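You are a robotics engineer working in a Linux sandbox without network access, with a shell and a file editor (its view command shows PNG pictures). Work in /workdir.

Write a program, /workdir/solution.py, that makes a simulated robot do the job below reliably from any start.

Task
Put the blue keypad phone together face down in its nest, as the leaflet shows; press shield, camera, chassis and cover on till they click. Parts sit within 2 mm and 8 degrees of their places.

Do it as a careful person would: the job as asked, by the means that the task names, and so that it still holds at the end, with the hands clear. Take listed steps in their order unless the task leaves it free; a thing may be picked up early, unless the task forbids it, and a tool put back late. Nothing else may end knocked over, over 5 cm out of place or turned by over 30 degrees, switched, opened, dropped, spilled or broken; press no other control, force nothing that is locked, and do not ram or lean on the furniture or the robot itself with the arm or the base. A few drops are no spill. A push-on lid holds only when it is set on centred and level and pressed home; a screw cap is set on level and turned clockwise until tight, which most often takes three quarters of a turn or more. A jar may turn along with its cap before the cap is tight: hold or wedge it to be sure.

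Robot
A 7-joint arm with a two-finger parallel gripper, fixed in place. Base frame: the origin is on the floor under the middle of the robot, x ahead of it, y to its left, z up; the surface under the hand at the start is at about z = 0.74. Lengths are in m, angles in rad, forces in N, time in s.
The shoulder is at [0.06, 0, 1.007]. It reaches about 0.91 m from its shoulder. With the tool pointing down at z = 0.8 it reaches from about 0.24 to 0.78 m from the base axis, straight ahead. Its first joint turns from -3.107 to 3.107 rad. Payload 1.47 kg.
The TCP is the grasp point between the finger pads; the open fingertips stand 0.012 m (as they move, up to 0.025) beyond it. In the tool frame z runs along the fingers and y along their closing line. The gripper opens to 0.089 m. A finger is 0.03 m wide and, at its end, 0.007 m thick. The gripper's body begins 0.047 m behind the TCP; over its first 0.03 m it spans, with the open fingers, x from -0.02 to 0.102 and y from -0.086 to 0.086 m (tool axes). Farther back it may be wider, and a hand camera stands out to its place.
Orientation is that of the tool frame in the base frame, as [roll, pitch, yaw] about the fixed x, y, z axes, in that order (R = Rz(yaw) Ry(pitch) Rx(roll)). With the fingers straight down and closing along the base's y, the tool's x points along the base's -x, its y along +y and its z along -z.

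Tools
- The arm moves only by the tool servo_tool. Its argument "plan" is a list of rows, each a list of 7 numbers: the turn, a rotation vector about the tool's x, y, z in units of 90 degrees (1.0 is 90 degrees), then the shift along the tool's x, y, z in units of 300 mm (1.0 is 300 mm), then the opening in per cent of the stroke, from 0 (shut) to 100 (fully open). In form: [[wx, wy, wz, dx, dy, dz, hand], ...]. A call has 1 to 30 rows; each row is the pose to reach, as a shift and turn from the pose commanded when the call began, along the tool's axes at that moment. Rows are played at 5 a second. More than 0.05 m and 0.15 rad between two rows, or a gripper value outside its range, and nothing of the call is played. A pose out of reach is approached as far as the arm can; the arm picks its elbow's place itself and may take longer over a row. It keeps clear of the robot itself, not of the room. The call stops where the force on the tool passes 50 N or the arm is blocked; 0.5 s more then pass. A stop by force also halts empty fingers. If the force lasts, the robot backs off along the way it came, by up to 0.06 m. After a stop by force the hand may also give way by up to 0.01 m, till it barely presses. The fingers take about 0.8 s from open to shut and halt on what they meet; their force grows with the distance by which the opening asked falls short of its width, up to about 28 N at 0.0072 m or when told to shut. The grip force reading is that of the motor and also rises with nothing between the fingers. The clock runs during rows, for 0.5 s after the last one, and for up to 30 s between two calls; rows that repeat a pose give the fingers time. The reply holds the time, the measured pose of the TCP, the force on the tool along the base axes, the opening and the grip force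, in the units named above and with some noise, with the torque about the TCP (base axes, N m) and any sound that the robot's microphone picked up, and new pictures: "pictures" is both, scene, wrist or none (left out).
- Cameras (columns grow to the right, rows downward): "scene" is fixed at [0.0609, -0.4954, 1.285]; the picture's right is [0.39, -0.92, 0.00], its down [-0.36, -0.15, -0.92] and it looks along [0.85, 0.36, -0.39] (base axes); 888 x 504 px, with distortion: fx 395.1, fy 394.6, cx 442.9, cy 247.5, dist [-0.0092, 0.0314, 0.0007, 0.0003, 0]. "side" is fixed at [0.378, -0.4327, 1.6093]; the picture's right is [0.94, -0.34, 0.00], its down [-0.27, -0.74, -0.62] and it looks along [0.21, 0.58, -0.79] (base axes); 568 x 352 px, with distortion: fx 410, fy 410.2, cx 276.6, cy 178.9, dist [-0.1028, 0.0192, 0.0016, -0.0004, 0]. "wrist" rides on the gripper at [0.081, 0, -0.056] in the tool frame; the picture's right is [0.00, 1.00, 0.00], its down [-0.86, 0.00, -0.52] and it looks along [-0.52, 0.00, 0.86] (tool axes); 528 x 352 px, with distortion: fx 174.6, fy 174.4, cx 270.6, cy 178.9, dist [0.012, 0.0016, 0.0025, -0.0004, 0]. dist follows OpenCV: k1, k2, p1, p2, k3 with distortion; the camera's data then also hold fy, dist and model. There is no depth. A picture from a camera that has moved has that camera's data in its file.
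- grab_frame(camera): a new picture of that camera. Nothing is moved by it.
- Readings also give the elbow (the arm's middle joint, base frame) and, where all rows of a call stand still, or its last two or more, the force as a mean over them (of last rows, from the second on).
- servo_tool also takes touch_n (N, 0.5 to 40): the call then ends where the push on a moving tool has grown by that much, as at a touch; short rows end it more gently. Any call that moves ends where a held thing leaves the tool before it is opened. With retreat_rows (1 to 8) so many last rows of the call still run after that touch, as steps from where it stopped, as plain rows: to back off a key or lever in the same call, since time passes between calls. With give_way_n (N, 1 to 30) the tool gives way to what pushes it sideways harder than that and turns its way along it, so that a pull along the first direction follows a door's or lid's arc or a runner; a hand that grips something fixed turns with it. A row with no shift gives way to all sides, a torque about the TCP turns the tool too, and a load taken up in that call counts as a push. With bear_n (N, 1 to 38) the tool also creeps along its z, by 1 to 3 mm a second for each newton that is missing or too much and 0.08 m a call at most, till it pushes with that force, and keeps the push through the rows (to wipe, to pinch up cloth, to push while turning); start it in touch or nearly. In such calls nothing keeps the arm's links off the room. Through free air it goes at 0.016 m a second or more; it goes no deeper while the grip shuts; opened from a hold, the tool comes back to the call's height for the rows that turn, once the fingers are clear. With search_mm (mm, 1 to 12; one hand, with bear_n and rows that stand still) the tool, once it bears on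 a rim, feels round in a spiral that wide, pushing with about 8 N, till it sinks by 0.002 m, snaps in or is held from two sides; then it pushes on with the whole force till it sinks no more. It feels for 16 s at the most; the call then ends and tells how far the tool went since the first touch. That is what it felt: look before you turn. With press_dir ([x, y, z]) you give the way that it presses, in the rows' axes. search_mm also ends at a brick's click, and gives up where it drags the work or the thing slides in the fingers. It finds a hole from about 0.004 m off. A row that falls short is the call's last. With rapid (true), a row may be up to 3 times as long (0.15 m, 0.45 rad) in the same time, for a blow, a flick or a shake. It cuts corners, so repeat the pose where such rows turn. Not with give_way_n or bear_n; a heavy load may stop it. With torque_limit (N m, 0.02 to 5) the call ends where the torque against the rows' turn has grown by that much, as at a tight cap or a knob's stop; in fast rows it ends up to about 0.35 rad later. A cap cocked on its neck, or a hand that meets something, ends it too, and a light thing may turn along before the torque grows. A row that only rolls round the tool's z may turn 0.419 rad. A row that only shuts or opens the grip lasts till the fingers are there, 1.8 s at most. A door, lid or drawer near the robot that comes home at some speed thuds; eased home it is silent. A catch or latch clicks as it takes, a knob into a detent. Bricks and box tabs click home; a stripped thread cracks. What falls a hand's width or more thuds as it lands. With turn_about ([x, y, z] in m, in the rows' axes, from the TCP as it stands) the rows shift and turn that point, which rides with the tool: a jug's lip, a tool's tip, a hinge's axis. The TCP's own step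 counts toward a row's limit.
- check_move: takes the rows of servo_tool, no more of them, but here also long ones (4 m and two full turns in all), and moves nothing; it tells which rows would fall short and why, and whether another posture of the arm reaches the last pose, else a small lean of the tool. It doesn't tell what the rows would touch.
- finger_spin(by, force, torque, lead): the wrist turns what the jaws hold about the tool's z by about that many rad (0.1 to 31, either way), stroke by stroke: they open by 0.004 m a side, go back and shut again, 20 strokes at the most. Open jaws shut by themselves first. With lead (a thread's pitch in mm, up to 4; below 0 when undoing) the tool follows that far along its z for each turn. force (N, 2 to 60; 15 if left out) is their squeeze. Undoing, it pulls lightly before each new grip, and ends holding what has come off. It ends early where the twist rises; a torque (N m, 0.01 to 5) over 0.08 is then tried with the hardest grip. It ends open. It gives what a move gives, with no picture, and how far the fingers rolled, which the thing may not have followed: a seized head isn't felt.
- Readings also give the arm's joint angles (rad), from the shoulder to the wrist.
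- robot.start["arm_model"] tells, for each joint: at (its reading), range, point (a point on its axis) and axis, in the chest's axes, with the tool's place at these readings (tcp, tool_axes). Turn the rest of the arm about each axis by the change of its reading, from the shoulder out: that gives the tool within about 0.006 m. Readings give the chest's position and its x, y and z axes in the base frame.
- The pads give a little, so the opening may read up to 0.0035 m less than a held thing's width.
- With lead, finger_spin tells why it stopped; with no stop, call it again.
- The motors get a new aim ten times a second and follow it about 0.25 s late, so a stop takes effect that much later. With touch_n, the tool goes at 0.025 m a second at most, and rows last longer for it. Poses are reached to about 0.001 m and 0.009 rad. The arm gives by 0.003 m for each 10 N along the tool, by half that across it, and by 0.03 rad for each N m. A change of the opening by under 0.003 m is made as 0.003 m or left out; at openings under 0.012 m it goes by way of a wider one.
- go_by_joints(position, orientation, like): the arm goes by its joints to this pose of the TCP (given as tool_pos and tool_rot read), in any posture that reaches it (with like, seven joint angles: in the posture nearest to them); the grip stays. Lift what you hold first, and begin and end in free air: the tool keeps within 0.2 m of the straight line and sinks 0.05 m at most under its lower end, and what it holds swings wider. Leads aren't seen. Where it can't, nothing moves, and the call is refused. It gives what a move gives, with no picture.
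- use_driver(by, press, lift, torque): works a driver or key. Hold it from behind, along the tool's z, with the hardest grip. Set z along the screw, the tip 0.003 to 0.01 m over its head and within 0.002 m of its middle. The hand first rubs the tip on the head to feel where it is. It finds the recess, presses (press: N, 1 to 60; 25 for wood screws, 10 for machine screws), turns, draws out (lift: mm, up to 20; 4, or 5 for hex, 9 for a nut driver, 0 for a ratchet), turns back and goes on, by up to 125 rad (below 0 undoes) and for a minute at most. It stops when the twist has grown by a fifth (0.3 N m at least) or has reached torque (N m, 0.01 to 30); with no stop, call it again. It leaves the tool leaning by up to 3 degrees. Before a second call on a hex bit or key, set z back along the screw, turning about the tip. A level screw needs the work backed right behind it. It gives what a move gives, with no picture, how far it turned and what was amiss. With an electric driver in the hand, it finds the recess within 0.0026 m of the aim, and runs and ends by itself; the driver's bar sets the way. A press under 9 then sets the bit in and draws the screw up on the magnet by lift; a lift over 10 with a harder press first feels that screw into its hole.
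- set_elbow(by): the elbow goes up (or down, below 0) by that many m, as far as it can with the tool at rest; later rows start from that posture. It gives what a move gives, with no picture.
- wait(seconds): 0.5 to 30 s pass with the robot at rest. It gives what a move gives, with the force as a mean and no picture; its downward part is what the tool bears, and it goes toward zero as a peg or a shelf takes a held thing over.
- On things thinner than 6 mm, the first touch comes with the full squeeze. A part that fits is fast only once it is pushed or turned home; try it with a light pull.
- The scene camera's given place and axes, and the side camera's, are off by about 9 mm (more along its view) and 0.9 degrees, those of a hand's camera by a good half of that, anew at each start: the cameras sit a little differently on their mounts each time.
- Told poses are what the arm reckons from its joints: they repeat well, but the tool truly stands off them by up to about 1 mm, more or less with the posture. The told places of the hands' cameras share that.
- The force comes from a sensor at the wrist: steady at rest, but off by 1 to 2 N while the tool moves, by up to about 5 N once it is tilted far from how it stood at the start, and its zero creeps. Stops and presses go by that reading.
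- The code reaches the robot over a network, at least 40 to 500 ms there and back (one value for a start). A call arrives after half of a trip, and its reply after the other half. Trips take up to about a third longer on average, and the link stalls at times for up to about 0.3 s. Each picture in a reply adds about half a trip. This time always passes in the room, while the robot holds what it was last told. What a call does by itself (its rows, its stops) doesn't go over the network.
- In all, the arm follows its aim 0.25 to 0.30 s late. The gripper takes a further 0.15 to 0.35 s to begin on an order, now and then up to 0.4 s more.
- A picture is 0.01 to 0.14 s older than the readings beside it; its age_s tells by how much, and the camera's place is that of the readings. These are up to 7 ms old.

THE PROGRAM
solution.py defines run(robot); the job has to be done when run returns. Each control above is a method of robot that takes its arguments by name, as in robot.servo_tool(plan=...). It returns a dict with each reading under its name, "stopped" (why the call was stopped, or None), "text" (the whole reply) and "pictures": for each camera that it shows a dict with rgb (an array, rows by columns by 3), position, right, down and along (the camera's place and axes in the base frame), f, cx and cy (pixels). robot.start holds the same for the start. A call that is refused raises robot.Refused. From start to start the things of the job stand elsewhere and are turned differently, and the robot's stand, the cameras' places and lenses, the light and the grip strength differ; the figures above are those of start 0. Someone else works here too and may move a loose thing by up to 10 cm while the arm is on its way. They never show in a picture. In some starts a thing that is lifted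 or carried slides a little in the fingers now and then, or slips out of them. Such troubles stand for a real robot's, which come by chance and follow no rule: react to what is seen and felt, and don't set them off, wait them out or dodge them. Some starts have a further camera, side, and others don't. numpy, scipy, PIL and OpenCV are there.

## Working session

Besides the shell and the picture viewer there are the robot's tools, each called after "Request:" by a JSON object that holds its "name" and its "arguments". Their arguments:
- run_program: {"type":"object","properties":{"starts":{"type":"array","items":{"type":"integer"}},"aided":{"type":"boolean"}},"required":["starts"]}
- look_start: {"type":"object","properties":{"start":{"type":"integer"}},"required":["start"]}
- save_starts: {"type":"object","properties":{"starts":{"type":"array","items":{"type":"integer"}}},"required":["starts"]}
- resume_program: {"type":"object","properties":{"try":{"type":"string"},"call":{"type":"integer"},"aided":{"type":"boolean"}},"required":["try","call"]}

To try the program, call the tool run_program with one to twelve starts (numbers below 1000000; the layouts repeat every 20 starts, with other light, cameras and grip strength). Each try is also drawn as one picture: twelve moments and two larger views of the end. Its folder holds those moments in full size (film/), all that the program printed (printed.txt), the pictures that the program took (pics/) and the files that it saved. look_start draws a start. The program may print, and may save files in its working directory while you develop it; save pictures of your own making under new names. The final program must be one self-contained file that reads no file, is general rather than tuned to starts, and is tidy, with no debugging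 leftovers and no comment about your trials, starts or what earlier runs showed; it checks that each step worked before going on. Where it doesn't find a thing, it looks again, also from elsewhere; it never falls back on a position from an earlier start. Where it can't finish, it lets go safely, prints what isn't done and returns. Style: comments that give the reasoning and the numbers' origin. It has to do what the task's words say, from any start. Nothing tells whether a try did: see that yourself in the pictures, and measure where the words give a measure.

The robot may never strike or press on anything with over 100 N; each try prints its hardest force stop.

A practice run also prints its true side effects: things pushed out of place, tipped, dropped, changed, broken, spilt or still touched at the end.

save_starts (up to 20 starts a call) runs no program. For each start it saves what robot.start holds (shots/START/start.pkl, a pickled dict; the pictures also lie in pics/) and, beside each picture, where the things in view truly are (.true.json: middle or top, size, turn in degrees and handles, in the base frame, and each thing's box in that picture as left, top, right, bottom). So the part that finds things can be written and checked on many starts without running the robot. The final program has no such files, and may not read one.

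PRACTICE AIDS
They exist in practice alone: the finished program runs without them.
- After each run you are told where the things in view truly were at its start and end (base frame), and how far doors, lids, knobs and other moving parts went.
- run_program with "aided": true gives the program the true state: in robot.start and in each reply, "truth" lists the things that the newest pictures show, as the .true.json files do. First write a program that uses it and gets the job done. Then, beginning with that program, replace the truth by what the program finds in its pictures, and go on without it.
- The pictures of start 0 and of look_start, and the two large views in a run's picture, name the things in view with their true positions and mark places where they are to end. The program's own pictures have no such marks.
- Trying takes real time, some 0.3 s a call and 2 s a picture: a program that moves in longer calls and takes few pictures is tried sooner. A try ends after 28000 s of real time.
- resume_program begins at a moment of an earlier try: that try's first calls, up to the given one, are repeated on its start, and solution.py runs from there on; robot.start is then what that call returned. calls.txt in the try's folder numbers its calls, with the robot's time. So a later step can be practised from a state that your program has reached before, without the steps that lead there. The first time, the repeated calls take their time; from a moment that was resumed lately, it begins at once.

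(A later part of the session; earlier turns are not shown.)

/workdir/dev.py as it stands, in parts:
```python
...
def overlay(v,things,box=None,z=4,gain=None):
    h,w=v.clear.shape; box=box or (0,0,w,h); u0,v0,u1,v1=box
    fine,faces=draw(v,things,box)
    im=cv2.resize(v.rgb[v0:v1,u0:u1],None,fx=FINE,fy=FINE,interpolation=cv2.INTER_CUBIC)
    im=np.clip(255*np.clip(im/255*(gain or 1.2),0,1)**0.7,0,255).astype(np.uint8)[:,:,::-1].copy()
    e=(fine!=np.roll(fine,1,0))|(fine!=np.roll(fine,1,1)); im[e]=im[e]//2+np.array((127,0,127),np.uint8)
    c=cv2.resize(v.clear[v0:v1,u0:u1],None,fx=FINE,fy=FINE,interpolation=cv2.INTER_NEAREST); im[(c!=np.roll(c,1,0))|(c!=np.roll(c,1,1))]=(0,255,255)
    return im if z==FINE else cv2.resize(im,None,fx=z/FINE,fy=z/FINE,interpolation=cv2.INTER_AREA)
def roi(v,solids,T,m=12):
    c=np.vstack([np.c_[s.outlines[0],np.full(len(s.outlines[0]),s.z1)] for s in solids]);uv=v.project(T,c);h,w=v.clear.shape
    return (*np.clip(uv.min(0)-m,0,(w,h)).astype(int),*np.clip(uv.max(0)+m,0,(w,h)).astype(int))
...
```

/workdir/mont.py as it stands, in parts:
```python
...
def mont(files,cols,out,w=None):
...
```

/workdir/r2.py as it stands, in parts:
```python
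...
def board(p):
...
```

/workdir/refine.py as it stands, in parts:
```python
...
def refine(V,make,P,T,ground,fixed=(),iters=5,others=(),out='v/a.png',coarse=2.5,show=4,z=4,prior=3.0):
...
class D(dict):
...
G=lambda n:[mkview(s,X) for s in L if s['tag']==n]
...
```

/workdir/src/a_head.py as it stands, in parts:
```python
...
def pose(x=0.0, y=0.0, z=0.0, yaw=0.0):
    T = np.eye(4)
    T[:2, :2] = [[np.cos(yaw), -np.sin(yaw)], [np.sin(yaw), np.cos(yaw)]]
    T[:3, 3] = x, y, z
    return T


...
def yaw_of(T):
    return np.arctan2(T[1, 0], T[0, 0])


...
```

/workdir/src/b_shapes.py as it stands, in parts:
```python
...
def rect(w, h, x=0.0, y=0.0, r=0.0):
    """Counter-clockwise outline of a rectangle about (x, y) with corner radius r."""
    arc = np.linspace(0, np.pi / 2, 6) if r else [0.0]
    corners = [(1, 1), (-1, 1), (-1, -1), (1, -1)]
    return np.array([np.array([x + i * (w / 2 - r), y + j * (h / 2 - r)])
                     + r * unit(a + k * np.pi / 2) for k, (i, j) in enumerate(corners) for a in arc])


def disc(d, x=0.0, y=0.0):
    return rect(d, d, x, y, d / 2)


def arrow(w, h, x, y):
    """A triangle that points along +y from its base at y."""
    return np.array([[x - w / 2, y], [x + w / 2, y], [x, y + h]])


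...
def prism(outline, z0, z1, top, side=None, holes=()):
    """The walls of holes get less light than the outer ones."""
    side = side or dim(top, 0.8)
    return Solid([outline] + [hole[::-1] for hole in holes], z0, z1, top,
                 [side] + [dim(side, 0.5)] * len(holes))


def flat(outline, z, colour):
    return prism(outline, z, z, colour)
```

View /workdir/v/a.png

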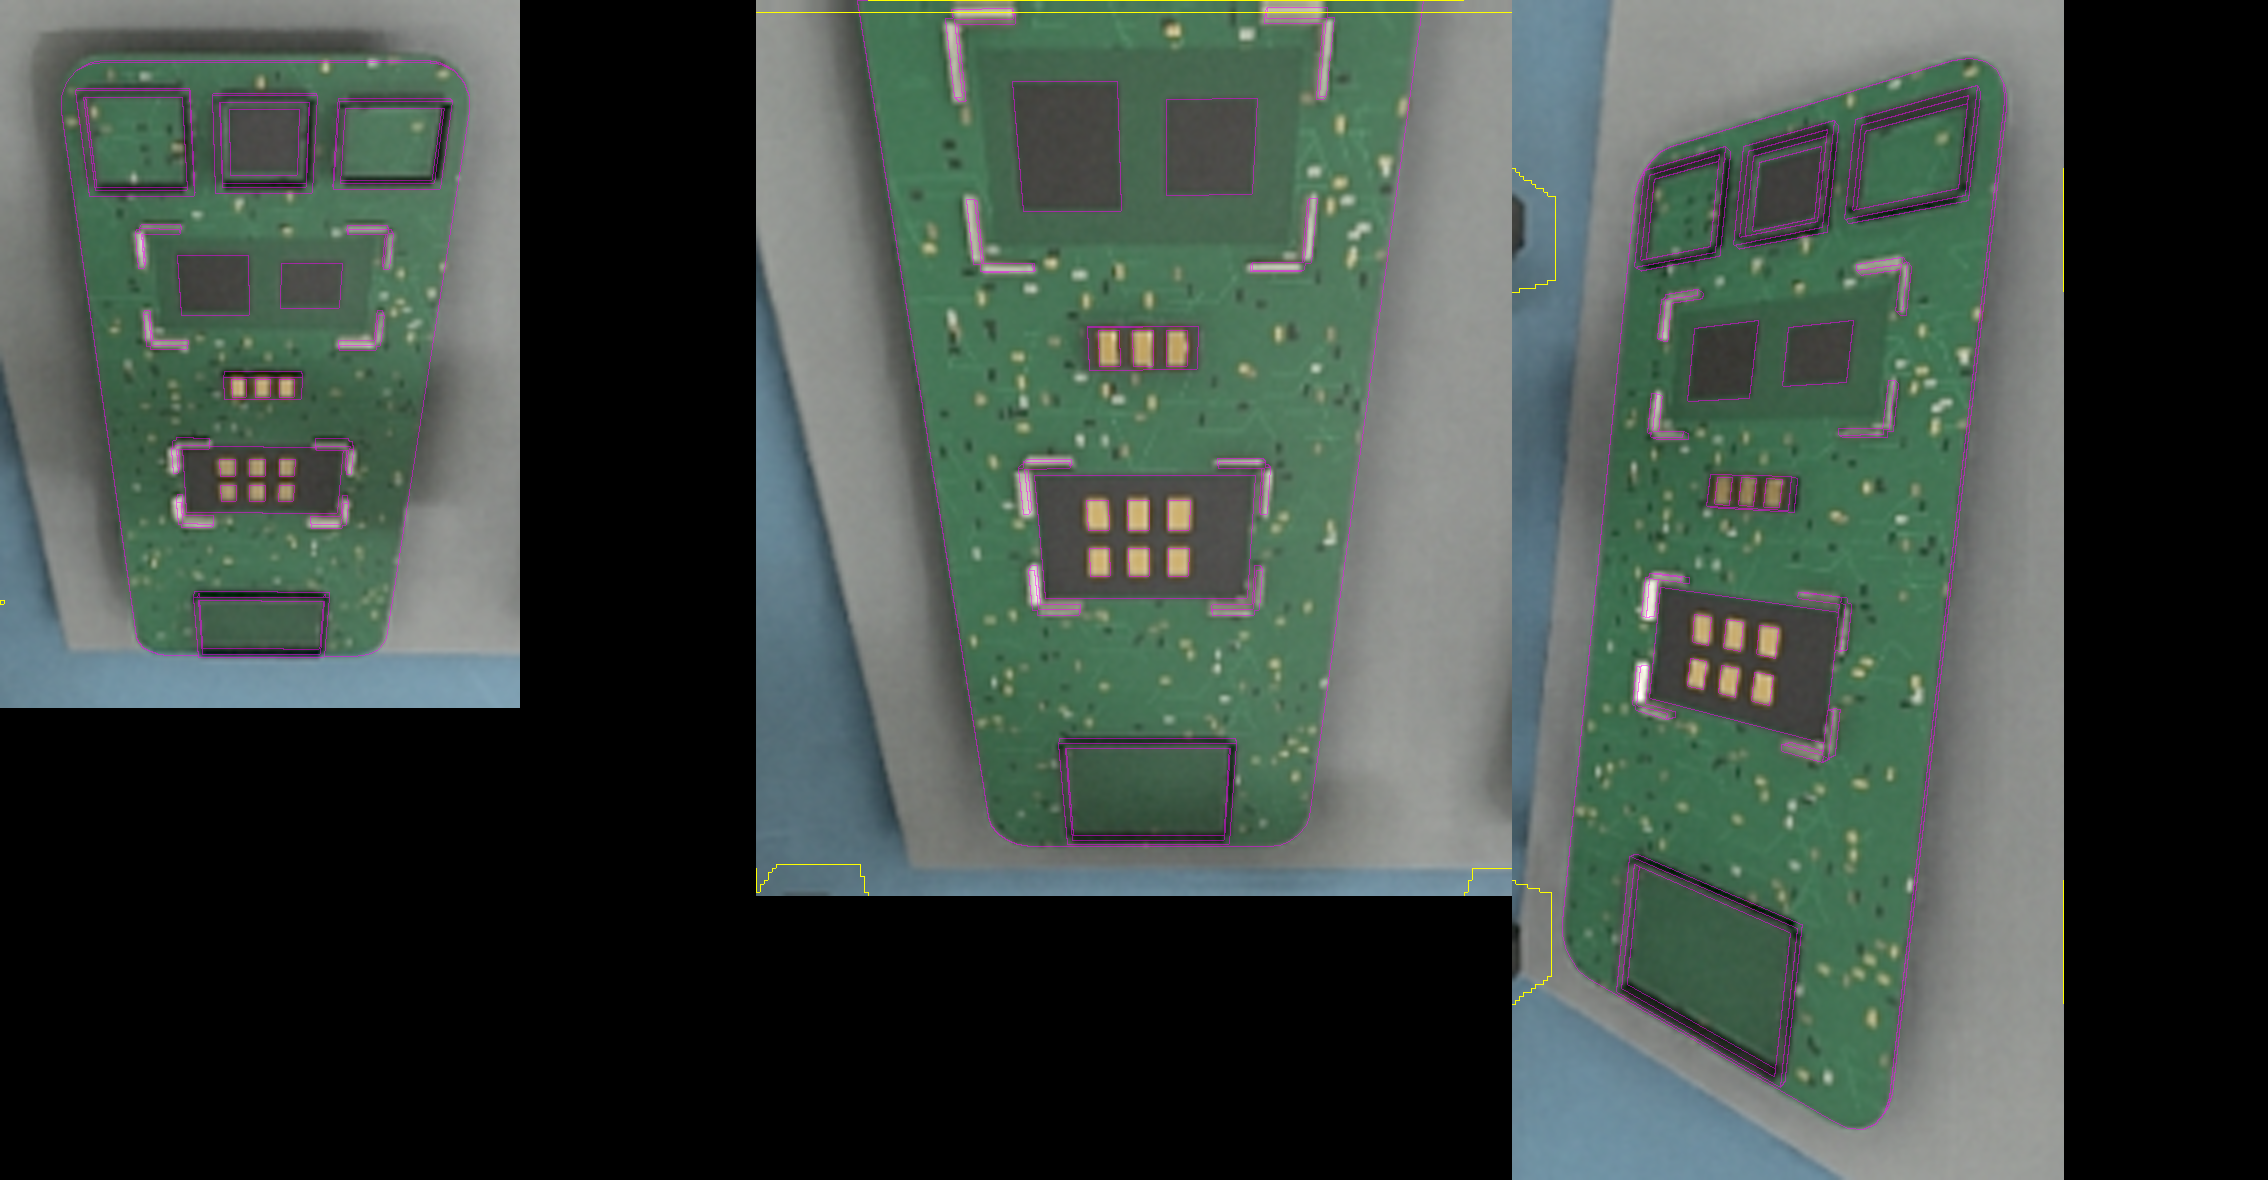

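```bash
cd /workdir && cat > r3.py <<'EOF'
from refine import *
def nest(p):
    p=D(p);CR=(190,185,160);PL=(130,135,135)
    s=[prism(rect(p.pw,p.ph),p.pz-4,p.pz,PL,(70,75,75)),prism(rect(p.w,p.h),p.pz,0,CR,(130,125,110)),flat(arrow(p.aw,p.ah,0,p.ay),p.pz,(160,50,45))]
    s+=[flat(disc(p.sd,i*p.sx,j*p.sy),p.pz+1,(160,160,145)) for i in (1,-1) for j in (1,-1)]
    s+=[prism(rect(a,b,i*x,j*y),0,p.wz,(191,185,160),(130,125,110)) for i in (1,-1) for j in (1,-1) for a,b,x,y in ((p.t,p.l1,p.x1,p.y1),(p.l2,p.t,p.x2,p.y2))]
    return s
V=G('nest')
P,ims=refine([V[i] for i in (0,1,2,3,5,6)],nest,dict(pw=96,ph=168,pz=-9,w=64,h=130,aw=18,ah=12,ay=69,sd=8,sx=41,sy=77,wz=4,t=3.5,l1=22,x1=30,y1=50,l2=22,x2=17,y2=63),pose(640.7,-3.8,754.5,-np.pi/2),(75,115,140),z=2,show=6,fixed=(),iters=6,out=None)
mont(ims,3,'v/a.png')
EOF
cat > r4.py <<'EOF'
from refine import *
def cover(p):
    p=D(p);BL=(50,85,135)
    return [prism(rect(p.w,p.h,r=p.r),p.z0,6,BL),flat(rect(p.ww,p.wh,p.wx,p.wy,1.2),6,(45,45,42)),flat(disc(p.ld,0,p.wy),6,(65,70,90)),flat(disc(p.fd,p.fx,p.wy),6,(185,180,140))]+[flat(rect(p.gw,p.gh,0,p.gy+k*p.gd),6,(70,75,90)) for k in(-1,0,1)]
P,A=refine(G('blue battery cover'),cover,dict(w=54,h=120,r=8,z0=2,ww=27.5,wh=12.3,wx=7.5,wy=46.5,ld=6.6,fd=5.8,fx=15,gw=17,gh=1.1,gy=-45.5,gd=2.4),pose(675.8,263.2,753.6,np.radians(-10)),(145,145,145),z=2,out=None)
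def bat(p):
    p=D(p)
    return [prism(rect(p.w,p.h),0,5,(175,175,168),(110,110,110)),flat(rect(p.w-.6,p.bh,0,p.by),5,(50,105,100))]+[flat(rect(p.gw,p.gh,k*p.gd,p.gy),5,(180,155,95)) for k in(-1,0,1)]+[flat(rect(p.cw,p.ch,0,p.cy),5,(110,110,105))]
P,B=refine(G('small grey battery'),bat,dict(w=34,h=50,bh=9.7,by=19.8,gw=2.5,gh=4.6,gd=3.7,gy=21.3,cw=21,ch=5.5,cy=-17.5),pose(652.6,135,753.8,np.radians(-100)),(145,145,145),z=3,out=None)
mont(A+B,4,'v/b.png')
EOF
(python r3.py > o3.txt &) ; python r4.py; sleep 45; cat o3.txt
```

```text
w=53.56(0.10)  h=119.58(0.18)  r=8.40(0.21)  z0=1.20(0.67)  ww=27.50(0.08)  wh=12.49(0.06)  wx=6.44(0.07)  wy=46.82(0.09)  ld=6.43(0.14)  fd=5.44(0.03)  fx=14.80(0.06)  gw=17.00(0.25)  gh=1.18(0.12)  gy=-45.81(0.10)  gd=2.40(0.05)  Z=753.42(0.10)
scores [0.41, 0.36, 0.55] poses [(675.7, 262.9, -10.1), (675.7, 263.0, -10.1), (675.8, 263.1, -10.1)]
colours {(145, 145, 145): (99, 102, 100), (40, 68, 108): (34, 50, 73), (50, 85, 135): (46, 70, 112), (45, 45, 42): (27, 28, 27), (65, 70, 90): (45, 51, 63), (185, 180, 140): (180, 174, 129), (70, 75, 90): (88, 94, 111)}
w=34.04(0.06)  h=50.01(0.09)  bh=9.86(0.05)  by=19.84(0.04)  gw=2.37(0.09)  gh=4.52(0.10)  gd=3.68(0.05)  gy=21.64(0.07)  cw=20.59(0.22)  ch=4.72(0.10)  cy=-17.68(0.08)  Z=753.79(0.10)
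scores [0.6, 0.55, 0.56, 0.58] poses [(652.3, 135.2, -100.2), (652.5, 135.0, -100.1), (652.7, 135.5, -100.1), (653.2, 134.6, -100.1)]
colours {(145, 145, 145): (88, 90, 87), (110, 110, 110): (78, 83, 80), (175, 175, 168): (146, 148, 140), (50, 105, 100): (48, 83, 75), (180, 155, 95): (155, 132, 79), (110, 110, 105): (87, 87, 81)}
pw=95.32(0.05)  ph=167.44(0.07)  pz=-8.03(0.07)  w=63.55(0.05)  h=129.67(0.12)  aw=17.83(0.26)  ah=11.91(0.17)  ay=69.29(0.08)  sd=6.77(0.18)  sx=40.22(0.14)  sy=76.42(0.13)  wz=4.17(0.07)  t=3.20(0.03)  l1=21.91(0.11)  x1=29.80(0.03)  y1=49.37(0.07)  l2=22.16(0.11)  x2=16.42(0.06)  y2=62.68(0.04)  Z=753.97(0.07)
scores [0.6, 0.67, 0.6, 0.55, 0.59, 0.68] poses [(639.3, -3.7, -90.0), (639.1, -3.9, -90.0), (639.6, -3.7, -90.0), (639.5, -3.7, -89.9), (639.1, -3.6, -90.0), (639.3, -3.7, -90.0)]
colours {(75, 115, 140): (65, 90, 101), (130, 135, 135): (115, 121, 119), (130, 125, 110): (105, 103, 90), (160, 160, 145): (141, 142, 130), (190, 185, 160): (169, 165, 149), (191, 185, 160): (171, 167, 151)}
```

View /workdir/v/a.png

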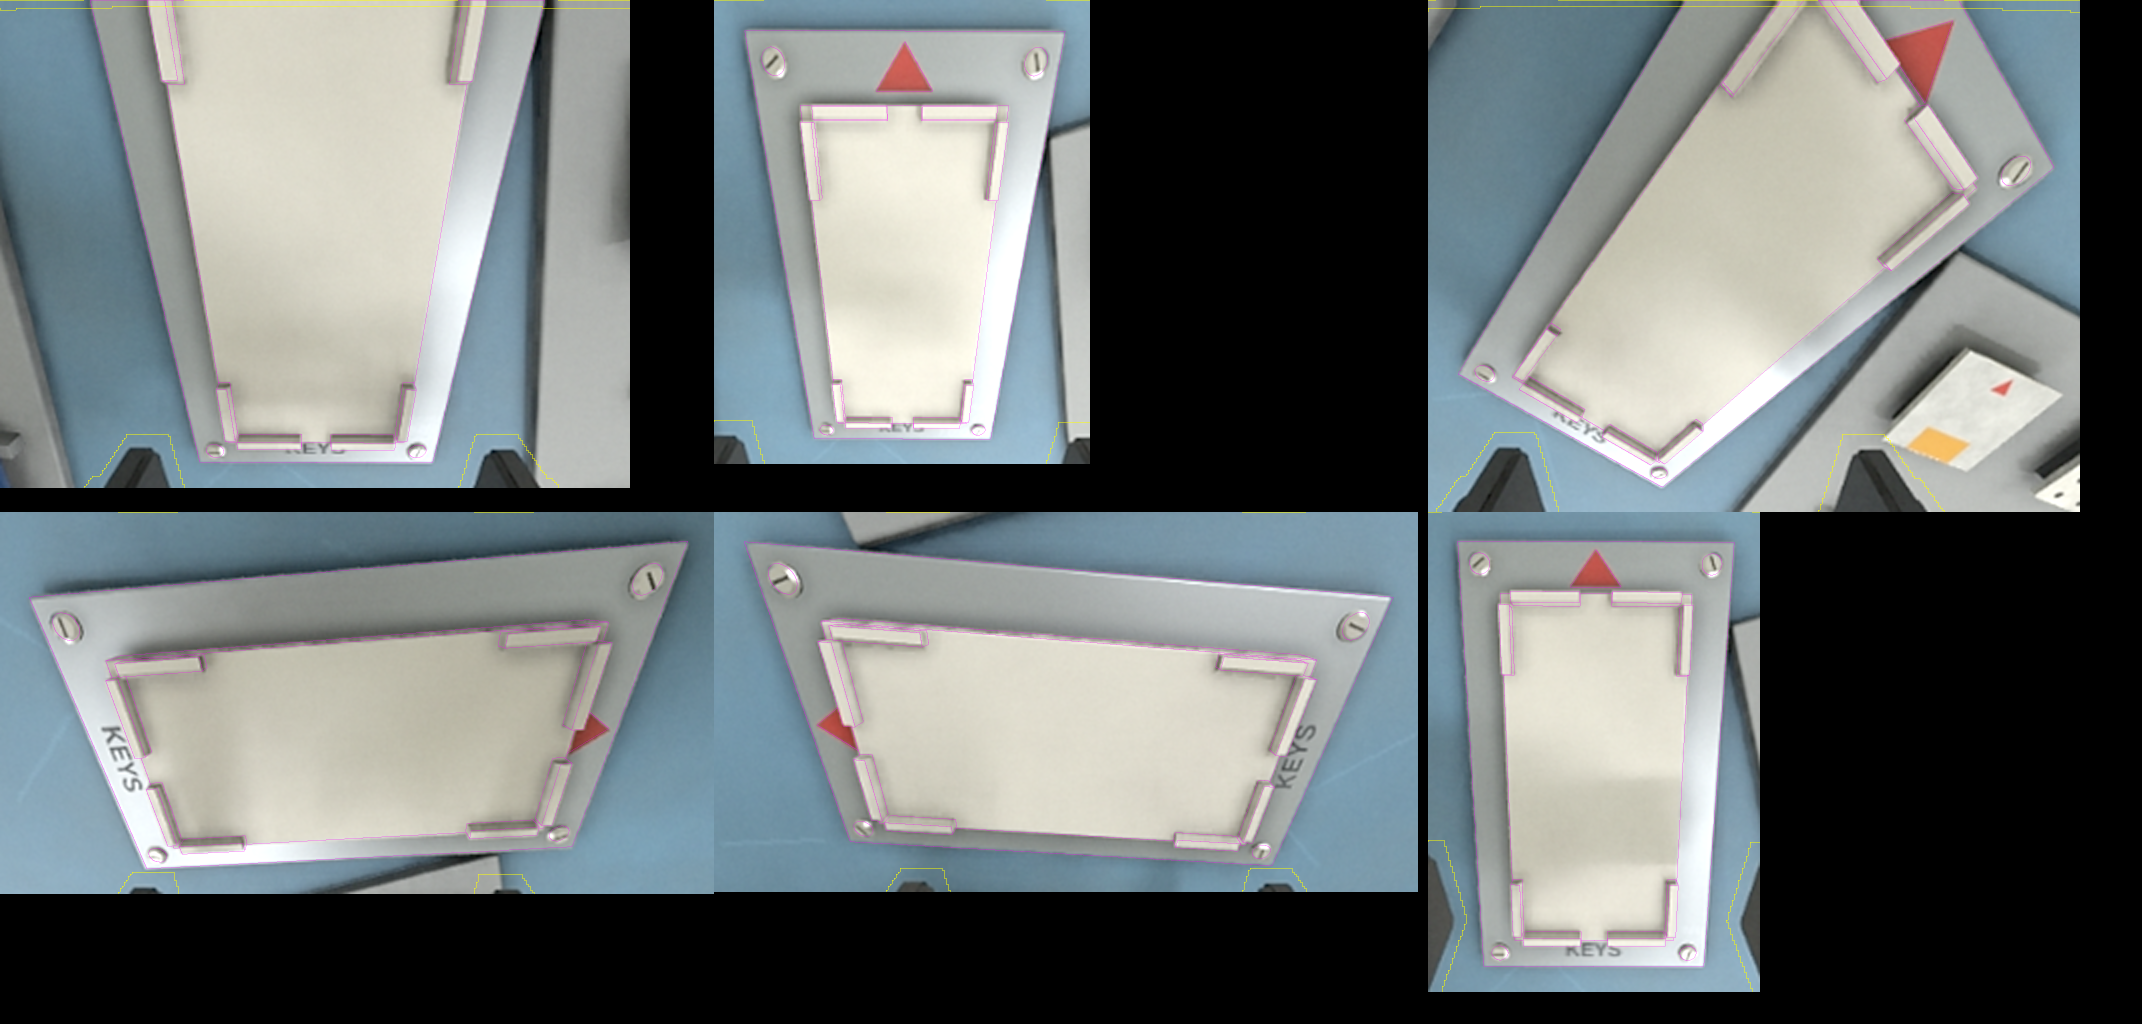

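```bash
cd /workdir && cat > src/c_parts.py <<'EOF'

# The makers' sizes and prints, in mm, measured in rectified close-ups. A part's frame sits in the
# middle of its underside, y toward the phone's top end. Colours are as seen in white light.
MAT, TABLE = (125, 125, 125), (75, 105, 125)
BLACK, RED, GOLD, STEEL = (45, 45, 45), (175, 60, 50), (190, 160, 105), (165, 165, 150)
BLUE, GREEN, CREAM, WHITE = (65, 95, 145), (50, 95, 65), (190, 185, 165), (205, 205, 195)
CORNERS = [(1, 1), (-1, 1), (-1, -1), (1, -1)]


def fence(w, h, x, y):
    """The low wall that rings a seat on the board."""
    return prism(rect(w + 1.4, h + 1.4, x, y), 1, 2.3, BLACK, (26, 26, 26), [rect(w, h, x, y)])


def corner_walls(w, h, y, length, thick, z0, z1, top, side):
    """Eight short walls at the corners of a seat of w by h."""
    walls = [(length, thick, (w - length) / 2, (h + thick) / 2),
             (thick, length, (w + thick) / 2, (h - length) / 2)]
    return [prism(rect(a, b, i * dx, y + j * dy), z0, z1, top, side)
            for i, j in CORNERS for a, b, dx, dy in walls]


def key_mat(length, rows, colour, arrow_y):
    return [prism(rect(42, length, r=2), 2.8, 4, colour), flat(arrow(4, 4, -6.2, arrow_y), 4, RED),
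            *[flat(disc(3.2, x, y), 4, (55, 55, 55)) for x in (-12.5, 0, 12.5) for y in rows]]


NEST = [prism(rect(95.4, 167.4), -12, -8, (130, 135, 135), (70, 75, 75)),
        flat(arrow(18, 12, 0, 69.3), -8, RED),
        *[flat(disc(6.8, 40.2 * i, 76.4 * j), -7, STEEL) for i, j in CORNERS],
        prism(rect(63.6, 129.6), -8, 0, CREAM, (130, 125, 110)),
        *corner_walls(56, 121.8, 0, 22.4, 3.3, 0, 4.2, (191, 186, 166), (130, 125, 110))]

SHELL_INSIDE = rect(49.2, 115.4, r=5.8)
KEY_HOLES = [rect(38.6, 12.5, 0, -5.5, 1), rect(38.6, 36.3, 0, -33, 1)]
DRAWINGS = {
    'shell': [prism(rect(54, 120, r=8), 0, 2.8, BLUE, (66, 95, 145), [SHELL_INSIDE]),
              prism(rect(50.6, 116.6, r=6.5), 2.8, 5.8, BLUE, (66, 95, 145), [SHELL_INSIDE]),
              prism(SHELL_INSIDE, 0, 1.2, (55, 55, 55), None, KEY_HOLES),
              *[flat(hole, 0, (85, 85, 85)) for hole in KEY_HOLES],
              flat(rect(38.4, 38.3, 0, 25, 0.7), 1.2, (135, 150, 148)),
              flat(rect(11.8, 3.8, 0, 51.3), 1.2, (125, 120, 108))],
    'menu pad': key_mat(15, [0], (115, 170, 115), 1.7),
    'number pad': key_mat(39, [-14.55, -4.85, 4.85, 14.55], WHITE, 14.5),
    'earpiece': [prism(rect(16, 7), 0, 3, BLACK), flat(rect(6.3, 4.2, r=0.7), 3, (145, 145, 135)),
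                 flat(rect(2.1, 2.8, -5.5), 3, GOLD), flat(rect(2.1, 2.8, 5.5), 3, GOLD)],
    'screen': [prism(rect(41, 41), 0, 3, (190, 190, 180)), flat(arrow(6.4, 6, 0, 12), 3, RED),
               flat(rect(20, 11, 0, -14.4), 3, (200, 140, 50))],
    'board': [prism(rect(48, 113.6, r=5.5), 0, 1, GREEN),
              fence(11.5, 11.5, -15.1, 47.3), fence(10.5, 10.5, 0, 47.3),
              fence(11.5, 9.5, 15.1, 47.3), fence(23.4, 16.5, 0, -46.3),
              flat(rect(8.1, 8.1, 0, 47.3), 1, BLACK), flat(rect(9.3, 9.3, -6.7, 27.3), 1, BLACK),
              flat(rect(8, 6.9, 6.4, 27.3), 1, BLACK), flat(rect(25, 14.7, 0, -9), 1, BLACK),
              *[flat(rect(2.4, 3.4, x, y), 1, GOLD) for x in (-5.5, -0.8, 3.95) for y in (-6.2, -11.85)],
              prism(rect(11.2, 3.8, 0, 11.1), 1, 2.5, BLACK),
              *[flat(rect(2, 3.2, x, 11.1), 2.5, GOLD) for x in (-3.45, 0, 3.45)],
              *corner_walls(31.4, 17.4, 27.2, 5, 0.6, 1, 2.3, STEEL, STEEL),
              *corner_walls(26.5, 16.6, -9, 5, 0.6, 1, 2.6, STEEL, STEEL)],
    'camera': [prism(rect(9, 9), 0, 5, BLACK, (30, 30, 30)), flat(disc(6.4), 5, (55, 56, 62)),
               flat(disc(3.1), 5, (75, 85, 115))],
    'shield': [prism(rect(30, 16), 0, 3, STEEL),
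               *[flat(disc(1.3, x, y), 3, BLACK) for x in (-8.9, 0, 8.9) for y in (-3.9, 3.9)]],
    'motor': [prism(disc(10), 0, 4, (150, 148, 135)), flat(disc(7.6), 4, RED)],
    'torch': [prism(rect(10, 8), 0, 5, WHITE), flat(disc(5), 5, (165, 165, 150)),
              flat(disc(3), 5, (205, 185, 75))],
    'SIM': [prism(rect(25, 15), 0, 1, (225, 190, 50)), flat(rect(11, 4.4), 1, (150, 125, 35)),
            flat(np.array([[8.4, -7.2], [12.2, -7.2], [12.2, -3.4]]), 1, BLACK)],
    'speaker': [prism(rect(22, 15), 0, 4, BLACK), flat(rect(18.4, 11.3, r=5), 4, STEEL),
                flat(rect(14.8, 7.7, r=3.6), 4, (190, 125, 65))],
    'chassis': [prism(rect(54, 120, r=8), 0, 5.8, (150, 150, 145), (150, 150, 145)),
                prism(rect(51.4, 117.6, r=7.2), 5.8, 7.6, (60, 60, 60)),
                flat(rect(29.6, 11.8, 0, 26.4), 7.6, (230, 230, 215)),
                flat(rect(22, 6.5, 0, 26.4), 7.6, (165, 165, 155)),
                flat(rect(6.7, 6.7, 0, 47.2), 7.6, (25, 25, 25)),
                flat(rect(6.7, 5.8, 15.1, 47.2), 7.6, (25, 25, 25))],
    'battery': [prism(rect(34, 50), 0, 5, (195, 195, 188), (110, 110, 110)),
                flat(rect(33.4, 9.9, 0, 19.85), 5, (62, 112, 102)),
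                *[flat(rect(2.4, 4.5, x, 21.6), 5, GOLD) for x in (-3.7, 0, 3.7)],
                flat(rect(20.6, 4.7, 0, -17.7), 5, (115, 115, 110))],
    'cover': [prism(rect(53.8, 119.8, r=8.3), 1, 6, (58, 90, 145)),
              flat(rect(27.5, 12.5, 6.45, 46.9, 1.2), 6, (38, 38, 36)),
              flat(disc(6.4, 0, 46.9), 6, (58, 65, 82)), flat(disc(5.5, 14.8, 46.9), 6, (225, 218, 165)),
              *[flat(rect(17, 1.2, 0, y), 6, (70, 75, 90)) for y in (-43.4, -45.8, -48.2)]],
}
EOF
cat > t6.py <<'EOF'
from refine import *
P={'screen':('small screen module',665,-102),'menu pad':('green menu pad',523,-149),'shield':('steel board shield',708,-248),'earpiece':('black earpiece',592,-126),'camera':('square camera',607,-177),'torch':('white torch module',622,-228),'motor':('coin motor',636,-277),'speaker':('ringer speaker',544,-221),'SIM':('yellow sim card',564,-290)}
ims=[]
for k,(n,x,y) in P.items():
    out=[]
    for v in G(n):
        T=pose(x,y,754,np.radians(-74));t=time.time()
        f=fit(v,DRAWINGS[k],T,MAT);g=fit(v,DRAWINGS[k],f.pose,MAT,free=(0,1,2,5),coarse=0)
        out.append('%.2f %.2f %.1f s=%.2f z=%.2f'%(f.pose[0,3],f.pose[1,3],np.degrees(yaw_of(f.pose)),f.score,g.pose[2,3]))
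        im=overlay(v,[(DRAWINGS[k],f.pose)],roi(v,DRAWINGS[k],f.pose,8));s=300/max(im.shape[:2]);ims.append(cv2.resize(im,None,fx=s,fy=s))
    print(k,out)
mont(ims,6,'v/a.png')
EOF
python t6.py
```

```text
screen ['665.49 -103.21 -73.7 s=0.88 z=753.89', '665.44 -102.69 -73.6 s=0.77 z=753.04']
menu pad ['523.03 -149.69 -74.0 s=0.67 z=754.47', '522.93 -149.84 -73.9 s=0.67 z=753.94']
shield ['708.04 -249.29 -73.9 s=0.77 z=754.13', '707.99 -249.12 -74.0 s=0.78 z=752.78']
earpiece ['592.04 -126.43 -73.5 s=0.90 z=753.03', '592.25 -126.69 -73.2 s=0.88 z=752.04']
camera ['607.15 -177.23 -73.6 s=0.83 z=752.33', '607.10 -177.90 -72.3 s=0.80 z=750.40']
torch ['621.89 -228.19 -73.9 s=0.95 z=752.77', '621.91 -228.61 -74.7 s=0.92 z=751.52']
motor ['636.32 -278.11 -53.8 s=0.83 z=753.29', '636.01 -278.46 -74.7 s=0.47 z=748.80']
speaker ['543.60 -221.89 -73.8 s=0.91 z=753.62', '543.64 -221.54 -73.9 s=0.91 z=753.78']
SIM ['564.03 -290.97 -74.1 s=0.73 z=753.49', '564.02 -291.11 -73.9 s=0.78 z=753.35']
```

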